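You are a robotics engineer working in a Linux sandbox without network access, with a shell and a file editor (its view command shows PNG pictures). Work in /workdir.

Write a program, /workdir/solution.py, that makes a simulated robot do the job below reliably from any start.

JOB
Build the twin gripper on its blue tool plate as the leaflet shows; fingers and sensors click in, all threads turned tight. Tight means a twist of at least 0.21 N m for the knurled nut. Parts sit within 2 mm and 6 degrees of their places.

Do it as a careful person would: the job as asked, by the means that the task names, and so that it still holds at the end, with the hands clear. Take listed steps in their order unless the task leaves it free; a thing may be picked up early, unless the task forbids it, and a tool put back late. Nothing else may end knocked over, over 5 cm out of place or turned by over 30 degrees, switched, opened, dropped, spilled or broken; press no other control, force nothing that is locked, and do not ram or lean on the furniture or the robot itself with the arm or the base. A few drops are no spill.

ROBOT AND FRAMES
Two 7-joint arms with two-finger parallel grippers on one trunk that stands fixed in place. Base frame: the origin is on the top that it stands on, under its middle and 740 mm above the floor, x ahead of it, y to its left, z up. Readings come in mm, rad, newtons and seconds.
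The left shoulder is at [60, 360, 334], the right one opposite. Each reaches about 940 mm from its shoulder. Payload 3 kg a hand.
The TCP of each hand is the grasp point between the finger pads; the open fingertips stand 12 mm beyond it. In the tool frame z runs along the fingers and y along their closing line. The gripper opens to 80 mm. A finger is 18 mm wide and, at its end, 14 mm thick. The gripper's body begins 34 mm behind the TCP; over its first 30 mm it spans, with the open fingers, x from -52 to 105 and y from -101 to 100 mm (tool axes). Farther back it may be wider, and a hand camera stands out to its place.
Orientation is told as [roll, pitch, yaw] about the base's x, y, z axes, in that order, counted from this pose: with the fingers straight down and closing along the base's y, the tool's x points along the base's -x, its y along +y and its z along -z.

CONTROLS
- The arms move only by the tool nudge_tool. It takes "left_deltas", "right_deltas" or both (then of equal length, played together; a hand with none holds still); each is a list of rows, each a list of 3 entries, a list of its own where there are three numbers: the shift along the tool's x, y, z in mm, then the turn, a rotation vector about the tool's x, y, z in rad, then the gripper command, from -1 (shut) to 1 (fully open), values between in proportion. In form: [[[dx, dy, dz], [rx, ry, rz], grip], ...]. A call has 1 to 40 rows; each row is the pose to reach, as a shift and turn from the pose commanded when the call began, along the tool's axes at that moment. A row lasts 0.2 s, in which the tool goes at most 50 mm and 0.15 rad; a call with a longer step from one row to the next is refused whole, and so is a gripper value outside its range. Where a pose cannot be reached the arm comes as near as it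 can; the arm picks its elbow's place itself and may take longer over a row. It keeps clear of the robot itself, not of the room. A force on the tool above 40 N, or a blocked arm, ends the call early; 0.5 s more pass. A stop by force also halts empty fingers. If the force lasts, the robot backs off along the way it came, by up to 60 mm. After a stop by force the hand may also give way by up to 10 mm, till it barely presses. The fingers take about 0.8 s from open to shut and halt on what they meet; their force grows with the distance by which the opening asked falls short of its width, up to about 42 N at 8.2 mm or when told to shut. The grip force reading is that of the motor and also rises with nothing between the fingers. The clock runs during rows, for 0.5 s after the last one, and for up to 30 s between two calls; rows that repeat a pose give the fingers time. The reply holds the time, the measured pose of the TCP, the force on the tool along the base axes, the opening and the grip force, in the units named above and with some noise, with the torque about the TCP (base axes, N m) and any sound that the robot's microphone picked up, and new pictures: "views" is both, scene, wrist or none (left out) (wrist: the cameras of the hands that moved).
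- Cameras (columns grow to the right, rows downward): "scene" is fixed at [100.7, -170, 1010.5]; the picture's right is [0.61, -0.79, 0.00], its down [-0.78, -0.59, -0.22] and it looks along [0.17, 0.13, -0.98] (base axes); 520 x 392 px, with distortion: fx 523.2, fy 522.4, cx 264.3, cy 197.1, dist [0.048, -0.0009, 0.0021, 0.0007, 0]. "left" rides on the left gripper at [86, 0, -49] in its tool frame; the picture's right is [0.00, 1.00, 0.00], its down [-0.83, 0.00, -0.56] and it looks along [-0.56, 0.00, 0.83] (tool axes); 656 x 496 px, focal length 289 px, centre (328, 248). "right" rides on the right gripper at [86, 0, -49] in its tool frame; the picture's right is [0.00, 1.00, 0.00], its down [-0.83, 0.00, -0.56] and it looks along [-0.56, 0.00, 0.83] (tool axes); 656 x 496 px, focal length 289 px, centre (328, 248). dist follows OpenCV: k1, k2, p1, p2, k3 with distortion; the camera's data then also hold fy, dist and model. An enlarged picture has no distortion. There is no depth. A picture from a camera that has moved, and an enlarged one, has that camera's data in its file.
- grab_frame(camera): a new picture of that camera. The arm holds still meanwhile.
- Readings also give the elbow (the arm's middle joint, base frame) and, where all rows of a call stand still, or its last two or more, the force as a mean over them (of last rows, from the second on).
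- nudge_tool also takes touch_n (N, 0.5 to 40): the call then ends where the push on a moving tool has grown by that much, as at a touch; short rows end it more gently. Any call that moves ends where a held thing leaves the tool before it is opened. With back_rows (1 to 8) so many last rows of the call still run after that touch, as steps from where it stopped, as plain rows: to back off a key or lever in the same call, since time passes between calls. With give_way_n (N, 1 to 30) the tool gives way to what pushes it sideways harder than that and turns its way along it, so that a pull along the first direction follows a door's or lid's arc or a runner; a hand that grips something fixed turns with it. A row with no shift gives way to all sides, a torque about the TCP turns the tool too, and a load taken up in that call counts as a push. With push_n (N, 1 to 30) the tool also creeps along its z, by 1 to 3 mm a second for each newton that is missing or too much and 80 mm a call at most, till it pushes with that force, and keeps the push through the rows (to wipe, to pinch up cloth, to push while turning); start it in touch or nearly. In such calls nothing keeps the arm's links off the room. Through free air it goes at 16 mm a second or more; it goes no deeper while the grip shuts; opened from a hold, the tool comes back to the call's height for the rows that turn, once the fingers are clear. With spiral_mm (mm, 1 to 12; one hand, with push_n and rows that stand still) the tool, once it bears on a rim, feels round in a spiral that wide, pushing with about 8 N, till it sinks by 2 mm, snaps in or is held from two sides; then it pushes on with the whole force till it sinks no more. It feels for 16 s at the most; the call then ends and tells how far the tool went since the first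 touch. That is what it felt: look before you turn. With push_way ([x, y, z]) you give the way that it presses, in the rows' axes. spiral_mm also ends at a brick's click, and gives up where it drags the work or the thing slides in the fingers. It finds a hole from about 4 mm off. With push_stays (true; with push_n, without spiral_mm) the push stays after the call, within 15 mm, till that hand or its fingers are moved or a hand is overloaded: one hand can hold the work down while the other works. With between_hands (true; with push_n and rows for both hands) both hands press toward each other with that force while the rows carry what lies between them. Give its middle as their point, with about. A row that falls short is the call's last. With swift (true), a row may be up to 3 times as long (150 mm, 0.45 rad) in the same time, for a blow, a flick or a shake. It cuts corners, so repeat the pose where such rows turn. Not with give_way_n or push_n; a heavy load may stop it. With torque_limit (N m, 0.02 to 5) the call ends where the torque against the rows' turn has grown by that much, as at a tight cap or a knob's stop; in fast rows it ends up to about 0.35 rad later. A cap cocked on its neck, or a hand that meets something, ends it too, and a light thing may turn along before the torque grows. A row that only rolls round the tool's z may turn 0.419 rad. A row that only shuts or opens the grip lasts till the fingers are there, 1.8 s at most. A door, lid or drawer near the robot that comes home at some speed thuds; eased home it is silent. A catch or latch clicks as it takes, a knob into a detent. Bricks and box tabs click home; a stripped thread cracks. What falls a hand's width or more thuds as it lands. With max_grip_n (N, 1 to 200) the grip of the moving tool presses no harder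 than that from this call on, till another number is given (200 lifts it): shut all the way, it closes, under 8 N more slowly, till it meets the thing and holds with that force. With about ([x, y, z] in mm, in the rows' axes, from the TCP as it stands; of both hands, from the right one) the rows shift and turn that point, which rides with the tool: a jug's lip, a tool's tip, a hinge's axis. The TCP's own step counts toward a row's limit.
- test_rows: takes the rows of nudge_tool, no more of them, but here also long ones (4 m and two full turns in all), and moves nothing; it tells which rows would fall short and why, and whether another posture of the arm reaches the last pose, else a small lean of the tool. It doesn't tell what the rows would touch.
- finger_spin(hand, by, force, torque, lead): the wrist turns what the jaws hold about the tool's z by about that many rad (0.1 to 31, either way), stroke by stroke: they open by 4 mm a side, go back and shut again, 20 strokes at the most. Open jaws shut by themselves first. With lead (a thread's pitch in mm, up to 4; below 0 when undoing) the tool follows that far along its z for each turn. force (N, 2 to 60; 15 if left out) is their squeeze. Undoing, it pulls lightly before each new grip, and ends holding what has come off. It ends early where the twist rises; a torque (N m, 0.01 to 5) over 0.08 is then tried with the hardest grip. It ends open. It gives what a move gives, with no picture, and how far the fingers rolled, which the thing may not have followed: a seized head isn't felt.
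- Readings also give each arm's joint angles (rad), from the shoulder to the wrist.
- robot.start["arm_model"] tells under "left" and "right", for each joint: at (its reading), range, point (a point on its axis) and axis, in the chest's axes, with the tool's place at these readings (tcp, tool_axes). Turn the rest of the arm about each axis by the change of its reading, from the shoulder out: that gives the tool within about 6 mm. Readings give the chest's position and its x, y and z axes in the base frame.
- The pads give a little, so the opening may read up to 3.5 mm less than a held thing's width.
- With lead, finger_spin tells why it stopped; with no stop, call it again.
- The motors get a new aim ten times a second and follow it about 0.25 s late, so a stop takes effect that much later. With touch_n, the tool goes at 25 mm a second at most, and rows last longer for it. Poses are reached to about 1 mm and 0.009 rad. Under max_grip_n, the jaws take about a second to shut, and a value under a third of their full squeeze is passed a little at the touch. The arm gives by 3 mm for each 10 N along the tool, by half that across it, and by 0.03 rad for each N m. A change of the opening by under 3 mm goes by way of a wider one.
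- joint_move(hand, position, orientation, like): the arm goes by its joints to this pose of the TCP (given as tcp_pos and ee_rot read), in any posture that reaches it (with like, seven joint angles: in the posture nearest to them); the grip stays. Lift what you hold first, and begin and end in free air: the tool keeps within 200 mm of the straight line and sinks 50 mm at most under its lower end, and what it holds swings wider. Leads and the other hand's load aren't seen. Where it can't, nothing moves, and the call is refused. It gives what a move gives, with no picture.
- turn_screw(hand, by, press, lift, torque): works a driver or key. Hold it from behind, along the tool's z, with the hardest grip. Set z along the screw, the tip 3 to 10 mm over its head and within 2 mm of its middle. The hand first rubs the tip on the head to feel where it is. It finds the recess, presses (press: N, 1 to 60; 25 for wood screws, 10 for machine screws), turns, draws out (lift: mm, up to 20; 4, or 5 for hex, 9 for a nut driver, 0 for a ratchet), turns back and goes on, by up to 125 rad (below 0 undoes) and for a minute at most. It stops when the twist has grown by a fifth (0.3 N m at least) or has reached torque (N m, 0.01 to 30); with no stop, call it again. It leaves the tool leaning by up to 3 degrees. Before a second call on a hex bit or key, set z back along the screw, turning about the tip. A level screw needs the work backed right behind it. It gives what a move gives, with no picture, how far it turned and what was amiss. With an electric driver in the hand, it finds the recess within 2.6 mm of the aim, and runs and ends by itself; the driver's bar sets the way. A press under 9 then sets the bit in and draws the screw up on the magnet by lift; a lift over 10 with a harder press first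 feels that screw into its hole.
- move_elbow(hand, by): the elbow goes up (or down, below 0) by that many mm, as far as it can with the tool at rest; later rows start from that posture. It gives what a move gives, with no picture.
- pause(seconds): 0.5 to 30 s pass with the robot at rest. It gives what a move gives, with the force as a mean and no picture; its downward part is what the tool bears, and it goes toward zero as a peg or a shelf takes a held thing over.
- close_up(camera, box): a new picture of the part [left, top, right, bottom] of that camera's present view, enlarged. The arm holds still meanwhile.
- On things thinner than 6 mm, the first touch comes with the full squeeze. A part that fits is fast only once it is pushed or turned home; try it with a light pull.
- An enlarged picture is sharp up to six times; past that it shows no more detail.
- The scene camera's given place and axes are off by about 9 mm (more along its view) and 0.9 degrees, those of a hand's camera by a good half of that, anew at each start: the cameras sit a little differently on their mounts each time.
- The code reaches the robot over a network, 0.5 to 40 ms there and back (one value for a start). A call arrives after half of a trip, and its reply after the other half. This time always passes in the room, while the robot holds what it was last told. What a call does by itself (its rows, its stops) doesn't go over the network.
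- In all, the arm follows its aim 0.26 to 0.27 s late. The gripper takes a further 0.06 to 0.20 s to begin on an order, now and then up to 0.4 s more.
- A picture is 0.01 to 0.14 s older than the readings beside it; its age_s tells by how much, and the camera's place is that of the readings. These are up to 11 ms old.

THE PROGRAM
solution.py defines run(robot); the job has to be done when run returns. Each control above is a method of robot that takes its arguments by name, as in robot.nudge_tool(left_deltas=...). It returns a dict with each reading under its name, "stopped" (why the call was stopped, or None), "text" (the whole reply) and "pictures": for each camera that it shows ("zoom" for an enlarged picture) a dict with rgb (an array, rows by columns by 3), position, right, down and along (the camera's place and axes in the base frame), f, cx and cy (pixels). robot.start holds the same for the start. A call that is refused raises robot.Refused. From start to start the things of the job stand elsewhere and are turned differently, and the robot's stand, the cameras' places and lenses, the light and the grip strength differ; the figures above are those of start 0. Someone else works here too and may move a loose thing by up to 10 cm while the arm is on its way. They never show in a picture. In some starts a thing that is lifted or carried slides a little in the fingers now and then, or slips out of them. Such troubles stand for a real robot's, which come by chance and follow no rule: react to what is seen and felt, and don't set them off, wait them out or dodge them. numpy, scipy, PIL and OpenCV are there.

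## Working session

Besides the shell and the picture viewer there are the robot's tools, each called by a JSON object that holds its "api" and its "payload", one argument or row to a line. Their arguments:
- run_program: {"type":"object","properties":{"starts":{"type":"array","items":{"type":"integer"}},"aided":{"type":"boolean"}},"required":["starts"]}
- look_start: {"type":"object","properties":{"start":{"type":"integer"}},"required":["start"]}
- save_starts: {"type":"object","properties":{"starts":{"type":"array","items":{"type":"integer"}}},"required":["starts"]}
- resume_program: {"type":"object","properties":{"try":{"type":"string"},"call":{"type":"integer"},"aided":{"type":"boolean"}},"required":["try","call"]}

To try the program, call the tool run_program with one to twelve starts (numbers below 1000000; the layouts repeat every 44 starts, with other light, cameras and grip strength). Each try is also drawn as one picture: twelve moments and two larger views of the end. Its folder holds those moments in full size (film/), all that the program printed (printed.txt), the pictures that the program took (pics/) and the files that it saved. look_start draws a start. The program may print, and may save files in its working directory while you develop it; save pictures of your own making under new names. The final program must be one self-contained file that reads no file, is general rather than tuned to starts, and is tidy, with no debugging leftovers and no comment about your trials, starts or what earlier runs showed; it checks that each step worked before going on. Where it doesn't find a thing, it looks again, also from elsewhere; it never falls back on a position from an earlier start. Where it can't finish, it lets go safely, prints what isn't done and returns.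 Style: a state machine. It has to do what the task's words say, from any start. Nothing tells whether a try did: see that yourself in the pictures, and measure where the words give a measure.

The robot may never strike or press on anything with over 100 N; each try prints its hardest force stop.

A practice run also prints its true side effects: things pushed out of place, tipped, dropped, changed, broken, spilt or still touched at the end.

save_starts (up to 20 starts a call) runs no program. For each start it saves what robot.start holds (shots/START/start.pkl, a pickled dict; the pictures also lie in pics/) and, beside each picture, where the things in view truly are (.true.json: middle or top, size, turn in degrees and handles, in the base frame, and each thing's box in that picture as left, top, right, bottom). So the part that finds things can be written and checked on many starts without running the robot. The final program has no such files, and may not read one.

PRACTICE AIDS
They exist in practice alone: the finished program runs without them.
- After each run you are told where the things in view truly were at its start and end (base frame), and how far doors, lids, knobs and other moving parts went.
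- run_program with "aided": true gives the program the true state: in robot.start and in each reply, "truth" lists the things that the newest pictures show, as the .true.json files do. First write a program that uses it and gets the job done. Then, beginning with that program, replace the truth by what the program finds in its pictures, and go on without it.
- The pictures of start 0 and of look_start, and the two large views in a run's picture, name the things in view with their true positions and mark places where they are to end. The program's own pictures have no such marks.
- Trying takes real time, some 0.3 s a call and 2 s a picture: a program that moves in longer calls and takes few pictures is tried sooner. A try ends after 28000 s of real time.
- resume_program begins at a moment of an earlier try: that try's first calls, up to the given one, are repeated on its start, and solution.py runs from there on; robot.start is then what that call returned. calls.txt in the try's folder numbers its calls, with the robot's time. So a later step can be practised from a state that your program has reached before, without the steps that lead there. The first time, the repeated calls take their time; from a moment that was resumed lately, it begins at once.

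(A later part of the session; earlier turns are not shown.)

```bash
cd /workdir; sed -n 290,560p src/i_build.py
```

```text
        before = thing.pose
        self.scene.track([arm.look()], thing)
        change = thing.pose @ inverse(before)
        if self.scene.doubt is not None or distance(thing.pose, before) > 6 or abs(change[1, 0]) > 0.2:
            return self.choose
        pick.pose = change @ pick.pose
        return self.drag if dragging else self.grip if pick.opening else self.rake

    def rake(self):
        """Presses the shut fingertips on a part that they cannot get round, and slides it into the open."""
        arm, pick = self.arm, self.pick
        goal = pick.pose @ pick.grasp.pose
        arm.shunned.append(pick.hover)
        self.scene.mishaps.append(pick.thing.middle)
        arm.move(shift(z=15) @ goal, step=15)
        arm.move(shift(z=-5) @ goal, step=0.8, touch_n=5)
        arm.rise(-1.2)
        arm.move(shift(*(self.place.pose - pick.pose)[:3, 3]) @ arm.aim, step=3, touch_n=15)
        arm.rise(Planner.HOVER, step=10)
        self.scene.lose(pick.thing)
        return self.choose

    def drag(self):
        """Takes the plate by a body and slides it a little, to where the hands get at all its slots."""
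        arm, pick, plate = self.arm, self.pick, self.scene.plate
        before = plate.pose
        self.close_on_part()
        start = arm.pose
        arm.move(self.place.pose @ pick.grasp.pose, step=2, roll=0.02, touch_n=15)
        way = untwist(inverse(before) @ arm.pose @ inverse(start) @ before)
        plate.pose = before @ twist(way * (1, 1, 0, 0, 0, 1))
        self.let_go(13)
        arm.rise(Planner.HOVER, step=15)
        self.scene.track([arm.look()], plate)
        self.scene.dragged = self.scene.dragged @ inverse(before) @ plate.pose
        return self.choose

    def grip(self):
        arm, pick = self.arm, self.pick
        self.close_on_part()
        self.scene.loose.remove(pick.thing)
        offset = (inverse(arm.pose) @ pick.pose @ pick.grasp.pose)[:3, 3] * (1, 0, 1)
        self.held = self.gripped = shift(*offset) @ inverse(pick.grasp.pose)
        arm.load = carry(self.held, self.kind.coarse)
        arm.rise(10, step=4)
        arm.rise(Planner.HOVER - 10, step=20)
        return self.deliver

    def deliver(self):
        self.check_hold()
        self.arm.travel(self.place.hover, self.scene.cover())
        self.check_hold()
        return self.insert if self.place.holder else self.set_down

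    def set_down(self):
        """Puts the part on the mat, for another grasp or the other hand."""
        arm, kind = self.arm, self.kind
        self.sight_hold(arm.look())
        to_blade = 0.012 * np.sign(round(kind.points[:, 0].mean()))  # a finger falls unless it is let go leaning so
        goal = self.place.pose @ self.place.askew @ turn(to_blade * Y) @ inverse(self.held)
        arm.move(shift(z=8) @ goal, step=20)
        self.check_hold()
        arm.move(shift(z=-5) @ goal, step=0.7, touch_n=2.5)
        self.let_go(13)
        self.give_back(0)
        arm.rise(Planner.HOVER, step=15)
        self.scene.track([arm.look()], self.scene.loose[-1])
        return self.choose

    def insert(self):
        """Lines the part up by sight and pushes it in, more gently than would make it slide in the fingers."""
        arm, place = self.arm, self.place
        if self.tries == 0:
            arm.move(shift(z=place.depth + 8) @ self.sight(), step=12)
        goal = self.sight()
        if self.tries > 1:
            goal = shift(0.9 * np.cos(2.4 * self.tries), 0.9 * np.sin(2.4 * self.tries)) @ goal
        push = 6 if self.kind is NUT else min(18, 0.62 * arm.squeeze)
        arm.move(shift(z=place.depth + 3) @ goal, step=2)
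        arm.move(shift(z=-6) @ goal, step=0.9, touch_n=push)
        self.check_hold()
        if self.kind is NUT:
            return self.start_nut
        if self.height() < (place.depth - 3.5 if self.kind in CLICKING else 3):
            if self.kind in CLICKING and place.slot and not arm.snaps:
                arm.move(shift(z=-10) @ goal, step=0.9, touch_n=self.CLICK)
            return self.release
        self.tries += 1
        too_high = self.height() > place.depth + 5
        arm.move(shift(z=place.depth + 7) @ goal if not too_high else shift(z=10) @ arm.aim, step=4)
        if self.tries > 4 or too_high:
            arm.shunned.append(place.hover)
            place.slot = None
            raise Trouble(f'the {self.kind.name} does not go in')
        return self.insert

    def release(self):
        self.let_go()
        if self.place.slot:
            self.place.slot.started = True
        self.arm.rise(55, step=15)
        self.tries = 0
        return self.check

    def check(self):
        """Looks whether the part sits in its place; a sensor or a finger must also have clicked."""
        height, slot = self.sight_seated(), self.place.slot
        if height is None:
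            return self.choose
        if slot and self.kind in CLICKING and (height > self.SEATED or not self.arm.snaps):
            if self.tries < 2 and height < slot.depth - 3:
                return self.press
        if slot and height < self.SEATED * (2 if self.stops else 1):
            self.scene.mark(slot, True)
        elif slot and self.kind is NUT:
            return self.screw
        else:
            self.give_back(height)
        return self.choose

    def press(self):
        """Presses the part home with the shut fingertips."""
        arm, points = self.arm, self.kind.points
        self.tries += 1
        top = carry(self.place.pose, points[points[:, 2] > points[:, 2].max() - 0.1]).mean(0)
        tip = carry(arm.aim, [(-9 * np.sign(round(arm.aim[2, 0], 1)), 0, FINGERTIP)])[0]
        goal = shift(*(top - tip)) @ arm.aim
        arm.move(shift(z=self.place.depth + 10) @ goal, step=10)
        arm.move(opening=0)
        arm.move(shift(z=-12) @ goal, step=1.2, touch_n=self.CLICK)
        arm.move(shift(z=28) @ goal, step=10)
        arm.move(opening=self.pick.grasp.width + Planner.RELEASE)
        return self.check

    # -- the nuts

    def start_nut(self):
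        """Gives the nut its first turn on the stud, and leaves it there."""
        arm = self.arm
        self.place.slot.started = True
        arm.move(arm.aim @ turn(self.place.stroke * Z), roll=0.2, push_n=6, torque_limit=0.1)
        self.leave_nut()
        return self.screw

    def leave_nut(self):
        """Opens the fingers and rolls them back for the next stroke."""
        self.let_go()
        self.arm.move(self.place.pose @ self.pick.grasp.pose, step=4)

    def meet_nut(self):
        """Brings the open fingers round the nut on its stud; returns its height, or None if it is not there."""
        height = self.sight_seated()
        if height is not None and not self.arm.move(self.place.pose @ self.pick.grasp.pose, step=4, touch_n=10):
            raise Trouble('the fingers did not reach the nut')
        return height

    def screw(self):
        """Runs the nut down by a few strokes with a light grip, which slips before it drags the plate."""
        arm, width, height = self.arm, self.pick.grasp.width, self.meet_nut()
        if height is None:
            return self.choose
        self.tries += 1
        if self.tries > 4 and height > self.place.depth - 0.8:
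            self.give_back(height)
            raise Trouble('the nut has not taken the thread')
        if self.tries > 30:
            print('the nut does not run down')
            return self.give_up
        push = {'push_n': 5} if height > self.place.depth - 1.5 else {}
        if arm.wind(self.place.stroke, width - 3, width + Planner.RELEASE, torque_limit=0.1, **push):
            return self.screw
        self.leave_nut()
        return self.tighten

    def tighten(self):
        """Turns the nut with the hardest grip till the twist has stopped the hand twice; a push holds the plate."""
        arm, slot, height = self.arm, self.place.slot, self.meet_nut()
        if height is None:
            return self.choose
        if height > self.SEATED:
            return self.screw
        slot.twists += 1
        if slot.twists > 16:
            print('the nut does not get tight')
            return self.give_up
        arm.move(opening=0)
        push = {'push_n': min(0.8 * (arm.squeeze - 18), 14)} if arm.squeeze > 20 else {}
        arm.move(arm.aim @ turn(min(self.place.stroke, 0.6) * Z), roll=0.025,
                 torque_limit=self.TIGHT[min(slot.twists // 4, 2)], **push)
        self.stops += 'torque grew' in (arm.stopped or '')
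        self.leave_nut()
        return self.tighten if self.stops < 2 else self.release

    # -- ends

    def recover(self):
        """After trouble: rises clear, with the part if it is still in the fingers."""
        arm = self.arm
        arm.pause()
        if self.held is not None and self.place.slot and self.place.slot.started:
            self.let_go()
        if self.held is not None and not self.holding():
            self.scene.doubt = arm.pose[:3, 3]
            self.held, arm.load = None, NO_POINTS
        if self.held is None and arm.squeeze > 10 and arm.width > 2:
            arm.move(opening=arm.width + 10)
        arm.rise_above(85)
        return self.choose if self.scene.open_mat is not None else self.survey

    def inspect(self):
        """Looks at the finished work from three sides, and takes up again whatever is not in its place."""
        scene = self.scene
        self.inspections += 1
        self.arm.rise_above(135)
        middle = carry(scene.plate.pose, [50 * Z])[0]
        views = self.look_round(self.nearest_arm(middle), middle, (290, 380, 480), 270)
        scene.track(views, scene.plate)
        for slot in scene.slots:
            if scene.plate.rating > 0 and slot.kind not in (BUSH, BODY):  # these are held by the nuts
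                seen = scene.in_hole(slot.kind, scene.seat(slot), slot.depth, views)
                at_home = rate(slot.kind, scene.seat(slot), views, scene.things) or 0.0
                raised = seen.rating > max(PLAIN, at_home + 0.03) and seen.pose[2, 3] > slot.place[2] + self.SEATED
                if raised or 0 < seen.rating < self.SEEN - 0.15:
                    scene.mark(slot, False)
                    slot.started = True
        return self.finish if self.inspections > 2 or (scene.plate.rating > 0 and not scene.due()) else self.choose

    def give_up(self):
        """Puts down what is still in the fingers: on a free place if it can, else straight below."""
        arm = self.arm
        if self.holding():
            with contextlib.suppress(Trouble):
                self.scene.stands.clear()
                place = self.planner.place_for(arm, self.pick, None, self.held)
                if place:
                    arm.travel(place.hover, self.scene.cover())
            with contextlib.suppress(Trouble):
                arm.rise(-5 - carry(arm.pose, arm.load)[:, 2].min(), step=4, touch_n=3)
                self.let_go(13)
        return self.finish

    def finish(self):
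        for slot in self.scene.slots:
            if not slot.filled:
                print(f'not done: {slot}')
        for arm in (self.arm, self.arm.other):
            with contextlib.suppress(Trouble):
                arm.rise_above(135)
                arm.park(self.scene.cover())
        return None


def run(robot):
    Builder(robot).run()
```

```bash
cd /workdir; cat src/h_plan.py
```

```text
# ---------------------------------------------------------------- planning

@dataclass(eq=False)
class Grasp:
    pose: np.ndarray  # of the tool, in the part's frame
    width: float
    merit: float

    @property
    def lean(self):
        """The angle between the fingers and the part's axis."""
        return np.arccos(np.clip(-self.pose[2, 2], -1, 1))


def finger_grips(side):
    return [((4 * side, 0, 31), Y, 16, 1.0), ((4 * side, 0, 44), Y, 16, 0.8), ((4 * side, 0, 42), X, 8, 0.6),
            ((2 * side, 0, 26.5), Z, 53, 0.5)]


GRIPS = {  # a point between the pads, their closing line, the part's width there and a merit
    BUSH: [((0, 0, 15.5), X, 12, 1.0), ((0, 0, 9.5), Z, 19, 0.5)],
    BODY: [((0, 0, 34), Y, 28, 1.0), ((0, 0, 34), X, 46, 0.9), ((0, 0, 43), Y, 28, 0.3), ((0, 0, 43), X, 46, 0.3),
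           ((0, 0, 29), Z, 58, 0.5)],
    NUT: [((0, 0, 13), X, 28, 1.0), ((0, 0, 9), X, 28, 0.3), ((0, 0, 8), Z, 16, 0.5)],
    SENSOR: [((0, 0, 42), X, 14, 1.0), ((0, 0, 50), X, 14, 0.8), ((0, 0, 29), Z, 58, 0.5)],
    VEE: finger_grips(1), FLAT: finger_grips(-1)}


@functools.cache
def grasps(kind):
    """The ways to hold a part, from all round each closing line and more or less deep in the fingers."""
    found = []
    for point, axis, width, merit in GRIPS[kind]:
        approach, count = (X, 1 if kind.rounded else 12) if axis is Z else (-Z, 48)
        depths = ((7, 1.0), (9.5, 0.7), (12, 0.4), (14.3, 0.2))[:2 if axis is Z and kind in FINGERS else 4]
        for sign, angle, (back, share) in itertools.product((1,) if kind.rounded and axis is X else SIDES, circle(count), depths):
            frame = np.eye(4)
            frame[:3, :3] = np.c_[cross(sign * axis, approach), sign * axis, approach]
            pose = shift(*point) @ frame @ turn(angle * Y) @ shift(z=-back)
            points = carry(inverse(pose), kind.points)
            on_pads = points[(abs(points[:, 0]) < 8) & (abs(points[:, 2] - 2.5) < 8), 1]
            if (min((side * on_pads > width / 2 - 1).sum() for side in SIDES) > 3
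                    and not any(box.holds(points, 3).any() for box in HAND)
                    and not any(box.holds(points).any() for box in finger_boxes(width + 0.5))):
                found.append(Grasp(pose, width, merit * share))
    return found


@functools.cache
def upright_grasps(kind):
    return [grasp for grasp in grasps(kind) if grasp.lean < 0.01]


def spins(kind, pose):
    """The poses that are the same as the given one for a part of this kind."""
    return [pose @ turn(angle * Z) for angle in circle(24 if kind.rounded else 1)]


def workable(tool, opening):
    """Whether the fingers close on the level and the hand stays off the table."""
    if abs(tool[2, 1]) > 0.12 or tool[2, 2] > -0.25:
        return False
    fingers, hand = (min((box.corners @ tool[2, :3]).min() for box in boxes) + tool[2, 3]
                     for boxes in (finger_boxes(opening), HAND))
    return fingers > 1.2 and hand > 4


def squared(pose, grasp, skew):
    """The pose into which a part turns as fingers shut on it that are level and skew by an angle."""
    tool = pose @ grasp.pose
    middle = carry(tool, [7 * Z])[0]
    to_level = np.arcsin(np.clip(tool[2, 1], -0.45, 0.45)) * unit(cross(Z, tool[:3, 1]))
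    return shift(*middle) @ turn(skew * Z) @ turn(to_level) @ shift(*-middle) @ pose


def letting_go(kind, rest, grasp, leeways=(0.0, 0.14, 0.27)):
    """How to leave a part resting as given: a pose of that rest and the tilt from which it settles into it, or None."""
    for leeway in (0.0,) if kind in CLICKING and rest is kind.rests[0] else leeways:
        for pose in spins(kind, rest)[::6]:
            tilted = turn(leeway * unit(cross(Z, (pose @ grasp.pose)[:3, 2]))) @ pose
            tilted[2, 3] -= carry(tilted, kind.coarse)[:, 2].min() * (leeway > 0)
            if workable(tilted @ grasp.pose, grasp.width + 13):
                return pose, inverse(pose) @ tilted
    return None


@dataclass(eq=False)
class Pick:
    thing: Thing
    arm: Arm
    grasp: Grasp
    pose: np.ndarray   # the thing's, as the grasp sees it
    opening: float
    hover: np.ndarray  # the arm's posture above it
    merit: float


@dataclass(eq=False)
class Place:
    pose: np.ndarray      # where the part is to be
    hover: np.ndarray
    merit: float
    holder: Thing = None  # the plate or a stand; none for a place on the mat
    slot: Slot = None     # on the plate
    stroke: float = 0.0   # how far a nut can be turned there in one go
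    askew: np.ndarray = None  # on the mat: how the part is held, in that pose's frame, when it is let go

    @property
    def depth(self):
        return self.slot.depth if self.slot else 9.0


NO_MOVE = 0.0, None, None  # a move is a merit, a pick and a place


class Planner:
    """Decides which part to take next, with which arm and grasp, and where to put it."""
    HOVER = 75.0   # how far above its work an arm begins
    RELEASE = 7.0  # how far the fingers open to let go
    GOOD = 0.05    # a merit with which no better way is sought
    CRAMPED = 0.12  # the merit of a slot under which the plate had better be moved

    def __init__(self, scene, arms):
        self.scene, self.arms = scene, arms

    def picks(self, thing, relief, choice, styles=((13, 0, 1.0), (8, 0, 0.7))):
        """The best way to take a thing for each arm and grasp, the best first.

        A style tells how much wider the fingers open, how far the thing turns as they shut, and a merit.
        """
        found, poses = {}, spins(thing.kind, thing.pose)
        alone = Relief().add(thing.points)
        choice = [(grasp, pose) for grasp in choice for pose in poses[::1 if grasp.lean < 0.01 else 2]
                  if (pose @ grasp.pose)[2, 2] < -0.25 and abs((pose @ grasp.pose)[2, 1]) < (0.2 if thing.kind.rounded else 0.5)]
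        for width, (gap, skew, share) in itertools.product({grip[2] for grip in GRIPS[thing.kind]}, styles):
            ways = [(grasp, squared(pose, grasp, skew)) for grasp, pose in choice if grasp.width == width]
            ways = [(grasp, pose) for grasp, pose in ways if width + gap <= 80 and workable(pose @ grasp.pose, width + gap)]
            tools = np.array([pose @ grasp.pose for grasp, pose in ways]).reshape(-1, 4, 4)
            clear = np.flatnonzero(alone.clearance(carry(tools, hand_points(width + max(gap, 13))), (2,)) > 1)
            for arm in self.arms:
                _, hovers, merits = arm.postures(tools[clear], relief, width + gap, self.HOVER)
                for i, hover, merit in zip(clear, hovers, merits):
                    grasp, pose = ways[i]
                    merit *= share * grasp.merit * tools[i, 2, 2] ** 2 * (1 - 0.02 * abs(hover[6] + 0.8))
                    if merit > (found[arm, grasp].merit if (arm, grasp) in found else 0):
                        found[arm, grasp] = Pick(thing, arm, grasp, pose, width + gap, hover, merit)
        return sorted(found.values(), key=lambda pick: -pick.merit)

    def fitting(self, arm, grasp, slot, relief):
        """The best way to put a held part into its slot, or None."""
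        plate, poses = self.scene.plate, np.array(spins(slot.kind, self.scene.seat(slot)))
        low, hovers, merits = arm.postures(poses @ grasp.pose, relief, grasp.width + self.RELEASE, self.HOVER)
        strokes = np.zeros(len(poses))
        if slot.kind is NUT:
            merits, strokes = self.strokes(low, merits)
        rim = np.add([slot.place], (0, 0, slot.depth + 2))
        eyes = carry(inverse(plate.pose), (poses @ grasp.pose @ CAMERA)[:, :3, 3])
        merits = np.array([0.4 * merit if merit and plate.kind.blocks(rim, eye)[0] else merit for merit, eye in zip(merits, eyes)])
        best = merits.argmax()
        return Place(poses[best], hovers[best], merits[best], plate, slot, strokes[best]) if merits[best] > 0 else None

    def lies_on(self, thing, slot):
        """Whether a loose thing is where a slot's part has to go."""
        points = carry(inverse(self.scene.seat(slot)), thing.points)
        return any(slot.kind.holds(points - height * Z, 2.0).any() for height in (0, 15, 30))

    @staticmethod
    def strokes(postures, merits):
        """For each of a ring of postures the merit and the angle of a clockwise stroke from there."""
        pitch = 2 * np.pi / len(merits)
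        joined = abs(postures - np.roll(postures, 1, axis=0)).max(1) < 1.5 * pitch
        least, best, angles = merits, np.zeros(len(merits)), np.zeros(len(merits))
        for steps in range(1, 7):
            least = np.where(np.roll(joined, steps - 1), np.minimum(least, np.roll(merits, steps)), 0)
            value = least * (steps / 6) ** 0.8
            better = (value > best) & (steps > 1)
            best[better], angles[better] = value[better], steps * pitch
        return best, angles

    @staticmethod
    def viewpoints(arm, target, relief, tilts, ranges):
        """Postures from which a hand's camera looks at a point: each with its merit, its yaw and its range."""
        ways = list(itertools.product(circle(12), tilts, ranges))
        cameras = [shift(*target) @ turn(yaw * Z) @ DOWN @ turn(-tilt * Y) @ turn(np.pi / 2 * Z) @ shift(z=-length)
                   for yaw, tilt, length in ways]
        joints, _, merits = arm.postures(np.array(cameras) @ inverse(CAMERA), relief, round(arm.width))
        return [(merit, posture, yaw, length) for merit, posture, (yaw, _, length), camera in zip(merits, joints, ways, cameras)
                if merit > 0 and not behind_feet([target], camera[:3, 3])[0]]

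    def spots(self, relief):
        """Free places on the mat, well apart, the roomiest first."""
        x, y = Relief.places()
        free = self.scene.open_mat & (relief.widen(4) < 0)
        room = Relief.CELL * ndimage.distance_transform_edt(free)
        room[(x < 150) | (x > 480) | (from_feet(x, y) < 200)] = 0
        spots = []
        while len(spots) < 12 and room.max() > 28:
            best = np.unravel_index(room.argmax(), room.shape)
            spots.append((x[best], y[best], room[best]))
            room[np.hypot(x - x[best], y - y[best]) < 80] = 0
        return spots

    def set_downs(self, arm, grasp, kind, rest, relief, spots):
        """The best ways to set a held part down, resting as given: one for each spot, and in the finger stand."""
        way = letting_go(kind, rest, grasp)
        if not way:
            return []
        pose, askew = way
        extent = np.linalg.norm(carry(rest, kind.points)[:, :2], axis=1).max()
        wobbly = kind in FINGERS and rest is kind.rests[0]
        choices = [([shift(x, y) @ turn(yaw * Z) @ pose for yaw in circle(12)], None,
                    min(1.0, 0.6 + room / 150) * (0.1 if wobbly else 1.0))
                   for x, y, room in spots if room > extent + 12]
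        for stand in self.scene.stands:
            if wobbly and stand.kind is FINGER_STAND:
                holes = [stand.pose @ shift(x, y, 7) for x, y in HOLES]
                holes = [hole for hole in holes if relief.widen(14)[Relief.cells(hole[:3, 3])] < 18]
                choices += [([hole @ turn(side * np.pi / 2 * Z) for hole in holes], stand, 1.0) for side in SIDES if holes]
        tools = np.reshape([pose for poses, _, _ in choices for pose in poses], (-1, 4, 4)) @ askew @ grasp.pose
        _, hovers, merits = arm.postures(tools, relief, grasp.width + 13, self.HOVER)
        places, first = [], 0
        for poses, holder, share in choices:
            best = merits[first:first + len(poses)].argmax()
            places.append(Place(poses[best], hovers[first + best], share * merits[first + best], holder, askew=askew))
            first += len(poses)
        return [place for place in places if place.merit > 0]

    def direct(self, thing, slots, relief):
        """The best way to take a part straight to one of the slots: its merit, a pick and a place."""
        best, slots = NO_MOVE, [slot for slot in slots if slot.kind is thing.kind]
        for lean, share in ((0.01, 1.0), (0.8, 0.4))[:1 if thing.kind is NUT else 2]:
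            choice = [grasp for grasp in grasps(thing.kind) if grasp.lean <= lean and round(grasp.lean / 0.131) % 2 == 0]
            for pick, slot in itertools.product(self.picks(thing, relief, choice), slots):
                if share * pick.merit > best[0]:
                    place = self.fitting(pick.arm, pick.grasp, slot, relief)
                    if place and share * pick.merit * place.merit > best[0]:
                        best = share * pick.merit * place.merit, pick, place
            if best[0] > 2 * self.GOOD:
                break
        return best

    def transfers(self, thing, relief, rests, keep_free=NO_POINTS):
        """Ways to take a thing and set it down elsewhere, the best first."""
        taken = self.scene.relief().add(keep_free)
        spots = self.spots(taken)
        skewed = [(gap, sign * skew, 0.3) for gap, skew in ((17, 0.25), (22, 0.45)) for sign in SIDES]
        for rest in rests:
            options = []
            exact, askew = ([grasp for grasp in grasps(thing.kind) if letting_go(thing.kind, rest, grasp, (leeway,))]
                            for leeway in (0.0, 0.27))
            square = self.picks(thing, relief, exact) or self.picks(thing, relief, set(askew) - set(exact))
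            picks = square or self.picks(thing, relief, [grasp for grasp in askew if grasp.width < 50], skewed)
            for arm in self.arms:
                useful = [pick for pick in picks if pick.arm is arm]
                options += [(pick.merit * place.merit, pick, place) for pick in useful[:3]
                            for place in self.set_downs(arm, pick.grasp, thing.kind, rest, relief, spots)
                            if square or not place.holder]
            best = {}
            for option in sorted(options, key=lambda option: -option[0]):
                pose = option[2].pose
                best.setdefault(tuple(pose[:2, 0].round() if option[2].holder else pose[:2, 3] // 80), option)
            yield from list(best.values())[:8]

    def indirect(self, thing, slots, relief, stops):
        """The first move of a way to a slot with so many set-downs."""
        if stops == 0:
            return self.direct(thing, slots, relief)
        best = NO_MOVE
        rests = thing.kind.rests[:1] if stops == 1 else thing.kind.rests
        for merit, pick, place in itertools.islice(self.transfers(thing, relief, rests), 10):
            if merit > best[0]:
                merit *= min(1.0, 2 * self.indirect(Thing(thing.kind, place.pose), slots, relief, stops - 1)[0])
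                best = max(best, (merit, pick, place), key=lambda option: option[0])
            if best[0] > 4 * self.GOOD:
                break
        return best

    def place_for(self, arm, pick, slot, held):
        """A new place for a part that is already in the fingers: the slot if that works, else one to set it down."""
        kind, relief = pick.thing.kind, self.scene.relief()
        grasp = Grasp(inverse(held), pick.grasp.width, 1.0)
        options = [self.fitting(arm, grasp, slot, relief)] if slot else []
        for rest in kind.rests:
            if not any(options):
                options = self.set_downs(arm, grasp, kind, rest, relief, self.spots(relief))
        return max(filter(None, options), key=lambda option: option.merit, default=None)

    def reach_in(self, slot, relief):
        """The best way to get upright fingers round a part in its slot."""
        best = NO_MOVE
        for arm, grasp in itertools.product(self.arms, upright_grasps(slot.kind)):
            place = self.fitting(arm, grasp, slot, relief) if grasp.merit > best[0] else None
            if place and grasp.merit * place.merit > best[0]:
                best = grasp.merit * place.merit, Pick(Thing(slot.kind, place.pose), arm, grasp, place.pose,
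                                                       grasp.width + self.RELEASE, place.hover, place.merit), place
        return best

    def access(self, slot):
        """How well a hand gets at a slot once the parts before it are fitted, loose things aside."""
        scene = self.scene
        relief = scene.relief(slot, *scene.loose)
        for earlier in scene.slots[:scene.slots.index(slot)]:
            relief.add(carry(scene.seat(earlier), earlier.kind.points))
        return self.reach_in(slot, relief)[0]

    def plate_goals(self):
        """Poses close by to which the plate can slide, each with its track and the loose things on that."""
        scene, plate = self.scene, self.scene.plate
        fixed = scene.relief(plate, *scene.loose)
        fixed.heights[abs(from_feet(*Relief.places()) - 90) < 11] = Relief.NOTHING  # only hands keep so far from a foot
        offsets = [(0, 0)] + [(length * np.cos(angle), length * np.sin(angle)) for length in (22, 40) for angle in circle(12)]
        for yaw, offset in itertools.product((0, -0.35, 0.35), offsets):
            way = untwist(inverse(scene.dragged) @ shift(*offset) @ turn(yaw * Z))
            track = np.vstack([carry(plate.pose @ twist(share * way), PLATE.points[::3]) for share in (0.3, 0.65, 1)])
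            if fixed.clearance(track, (4,)) > 0 and scene.open_mat[Relief.cells(track)].all():
                swept = Relief().add(track)
                yield plate.pose @ twist(way), track, [thing for thing in scene.loose if swept.clearance(thing.points, (6,)) < 0]

    def drag(self, handles, goal):
        """The best way to slide the plate to a pose by one of the parts on it."""
        best = NO_MOVE
        with self.scene.plate_at(goal):
            relief = self.scene.relief()
            for slot, pick in handles:
                seat = self.scene.seat(slot)
                _, (hover,), (merit,) = pick.arm.postures(seat @ pick.grasp.pose, relief, pick.opening, self.HOVER)
                if abs(hover - pick.hover).max() < 0.8 and pick.merit * merit > best[0]:
                    best = pick.merit * merit, pick, Place(seat, hover, merit, self.scene.plate, slot)
        return best

    def shift_plate(self, due):
        """If some slots are cramped and it is time to see to them: a move toward a better place for the plate."""
        scene, best = self.scene, NO_MOVE
        access = {slot: self.access(slot) for slot in scene.slots if not slot.filled}
        if min(access.values()) > self.CRAMPED or any(access[slot] > self.CRAMPED for slot in due if slot.kind not in CLICKING):
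            return best

        def ease(slot, merit):  # a nut can only be turned from straight above
            return np.clip(merit / (2 * self.CRAMPED), 0.003 if slot.kind is NUT else 0.1, 1)

        handles = [(slot, pick) for slot in scene.slots if slot.filled and slot.kind is BODY
                   for pick in self.picks(Thing(BODY, scene.seat(slot)), scene.relief(), upright_grasps(BODY))]
        to_beat = 2.5 * np.prod([ease(*item) for item in access.items()])
        for goal, track, in_way in self.plate_goals() if handles else ():
            value = 0.3 ** len(in_way)
            with scene.plate_at(goal):
                for slot in sorted(access, key=access.get):
                    value *= ease(slot, self.access(slot)) if value > to_beat else 0
            move = self.drag(handles, goal) if value > to_beat else NO_MOVE
            if move[1] and in_way:
                move = self.move_aside(in_way[0], track)
            if move[1]:
                best, to_beat = move, 1.15 * value
        return best

    def move_aside(self, thing, keep_free, depth=2):
        """The best way to set a thing down elsewhere, or else a move that makes way for that."""
        scene = self.scene
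        for move in self.transfers(thing, scene.relief(thing), thing.kind.rests, keep_free):
            return move
        for move in self.transfers(thing, scene.relief(*scene.loose), thing.kind.rests, keep_free) if depth else ():
            return self.make_way(move, depth - 1)
        return NO_MOVE

    def make_way(self, move, depth=2):
        """A move that takes one of the loose things out of the way of the given move."""
        _, pick, place = move
        poses = np.array([pick.pose, place.pose])
        needed = np.vstack([*carry(poses @ pick.grasp.pose, hand_points(pick.opening)), carry(place.pose, pick.thing.kind.points)])
        for thing in self.scene.loose:
            if thing is not pick.thing and Relief().add(thing.points).clearance(needed) < 4:
                move = self.move_aside(thing, needed[needed[:, 2] < 70], depth)
                if move[1]:
                    return move
        return NO_MOVE

    def rakes(self, thing, relief, leans):
        """Ways to set the shut fingertips on top of a thing, with the hand leaning sideways as given; the best first."""
        tops = carry(thing.pose, np.outer((0.27, 0.5, 0.75), thing.kind.points[:, 2].max() * Z)).round()
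        tops[:, 2] = Relief().add(thing.points).widen(4)[Relief.cells(tops)]
        ways = itertools.product(np.unique(tops, axis=0), circle(24), spread(-1, 1, 0.25), leans, (-2.5, 0, 2.5))
        tools = np.array([shift(*top) @ turn(yaw * Z) @ DOWN @ shift(aside) @ turn(tilt * Y) @ turn(lean * X)
                          @ shift(9 * np.sign(tilt), -8 * np.sign(lean), -FINGERTIP) for top, yaw, tilt, lean, aside in ways])
        picks = []
        for arm in self.arms:
            _, hovers, merits = arm.postures(tools, relief, 0, self.HOVER)
            picks += [Pick(thing, arm, Grasp(inverse(thing.pose) @ tool, 0, 1.0), thing.pose, 0, hover, -tool[2, 2] * merit)
                      for tool, hover, merit in zip(tools, hovers, merits) if merit > 0]
        return sorted(picks, key=lambda pick: -pick.merit)

    def rake(self, thing):
        """The best way to slide a thing that the fingers cannot get round to where they have more room."""
        relief, best = self.scene.relief(thing), NO_MOVE
        near, tall = (Relief.CELL * ndimage.distance_transform_edt(free)
                      for free in (self.scene.open_mat & (relief.heights < 0), relief.heights < 70))
        comfort = np.minimum(tall / 90, 1) + np.minimum(near / 60, 0.5)
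        slides = [turn(angle * Z)[:3, 0] * length for angle in circle(16) for length in (30, 55)]
        for pick in self.rakes(thing, relief, (0,))[:12] + self.rakes(thing, relief, (-0.35, 0.35))[:8]:
            tool = pick.pose @ pick.grasp.pose
            start = carry(tool, [FINGERTIP * Z])[0]
            cells = Relief.cells(np.linspace(start, start + slides, 8))
            gains = comfort[cells][-1] - comfort[cells][0]
            climbs = relief.widen(8)[cells].max(0) - max(thing.points[:, 2].min() + 2, relief.widen(8)[cells][0, 0])
            _, hovers, merits = pick.arm.postures([shift(*slide) @ tool for slide in slides], relief, 0, self.HOVER)
            for slide, gain, climb, hover, merit in zip(slides, gains, climbs, hovers, merits):
                value = gain * np.sqrt(pick.merit * merit) * (1 - abs(tool[2, 1]))
                if gain > 0.1 and climb <= 0 and abs(hover - pick.hover).max() < 0.6 and value > best[0]:
                    best = value, pick, Place(shift(*slide) @ pick.pose, hover, merit)
        return best

    def fetch(self, things, slots, without=()):
        """The best first move of one of the things toward one of the slots, with some others taken as gone."""
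        best = NO_MOVE
        for stops, share in enumerate((1.0, 0.4, 0.2)):
            for thing in things:
                others = [other for other in self.scene.loose if other is not thing and other not in without]
                free = [slot for slot in slots if slot.kind is thing.kind
                        and not any(self.lies_on(other, slot) for other in others)]
                if free:
                    merit, pick, place = self.indirect(thing, free, self.scene.relief(thing, *without), stops)
                    best = max(best, (share * merit, pick, place), key=lambda option: option[0])
            if best[0] > share * self.GOOD:
                break
        return best

    def moves(self, slots):
        """Moves that bring the job on, in the order in which they are wanted."""
        scene, started = self.scene, [slot for slot in slots if slot.started]
        yield self.shift_plate(started or slots)
        for slot in started:
            yield self.reach_in(slot, scene.relief(slot))
        slots = [slot for slot in slots if not slot.started]
        wanted = [thing for thing in scene.loose if any(slot.kind is thing.kind for slot in slots)]
        for thing in wanted:
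            if sum(np.linalg.norm(thing.middle - place) < 20 for place in scene.mishaps) % 3 == 2:
                yield self.rake(thing)
            if scene.on_plate(thing):  # more parts round it would wall it in
                yield self.fetch([thing], slots)
                yield self.rake(thing)
        yield self.fetch(wanted, slots)
        for move in itertools.chain((self.reach_in(slot, scene.relief(slot, *scene.loose)) for slot in started),
                                    (self.fetch([thing], slots, scene.loose) for thing in wanted)):
            yield self.make_way(move) if move[1] else NO_MOVE
        yield from map(self.rake, wanted)

    def next_move(self, slots):
        """A pick and a place; both None if there is no way."""
        return next((move for move in self.moves(slots) if move[1]), NO_MOVE)[1:]
```

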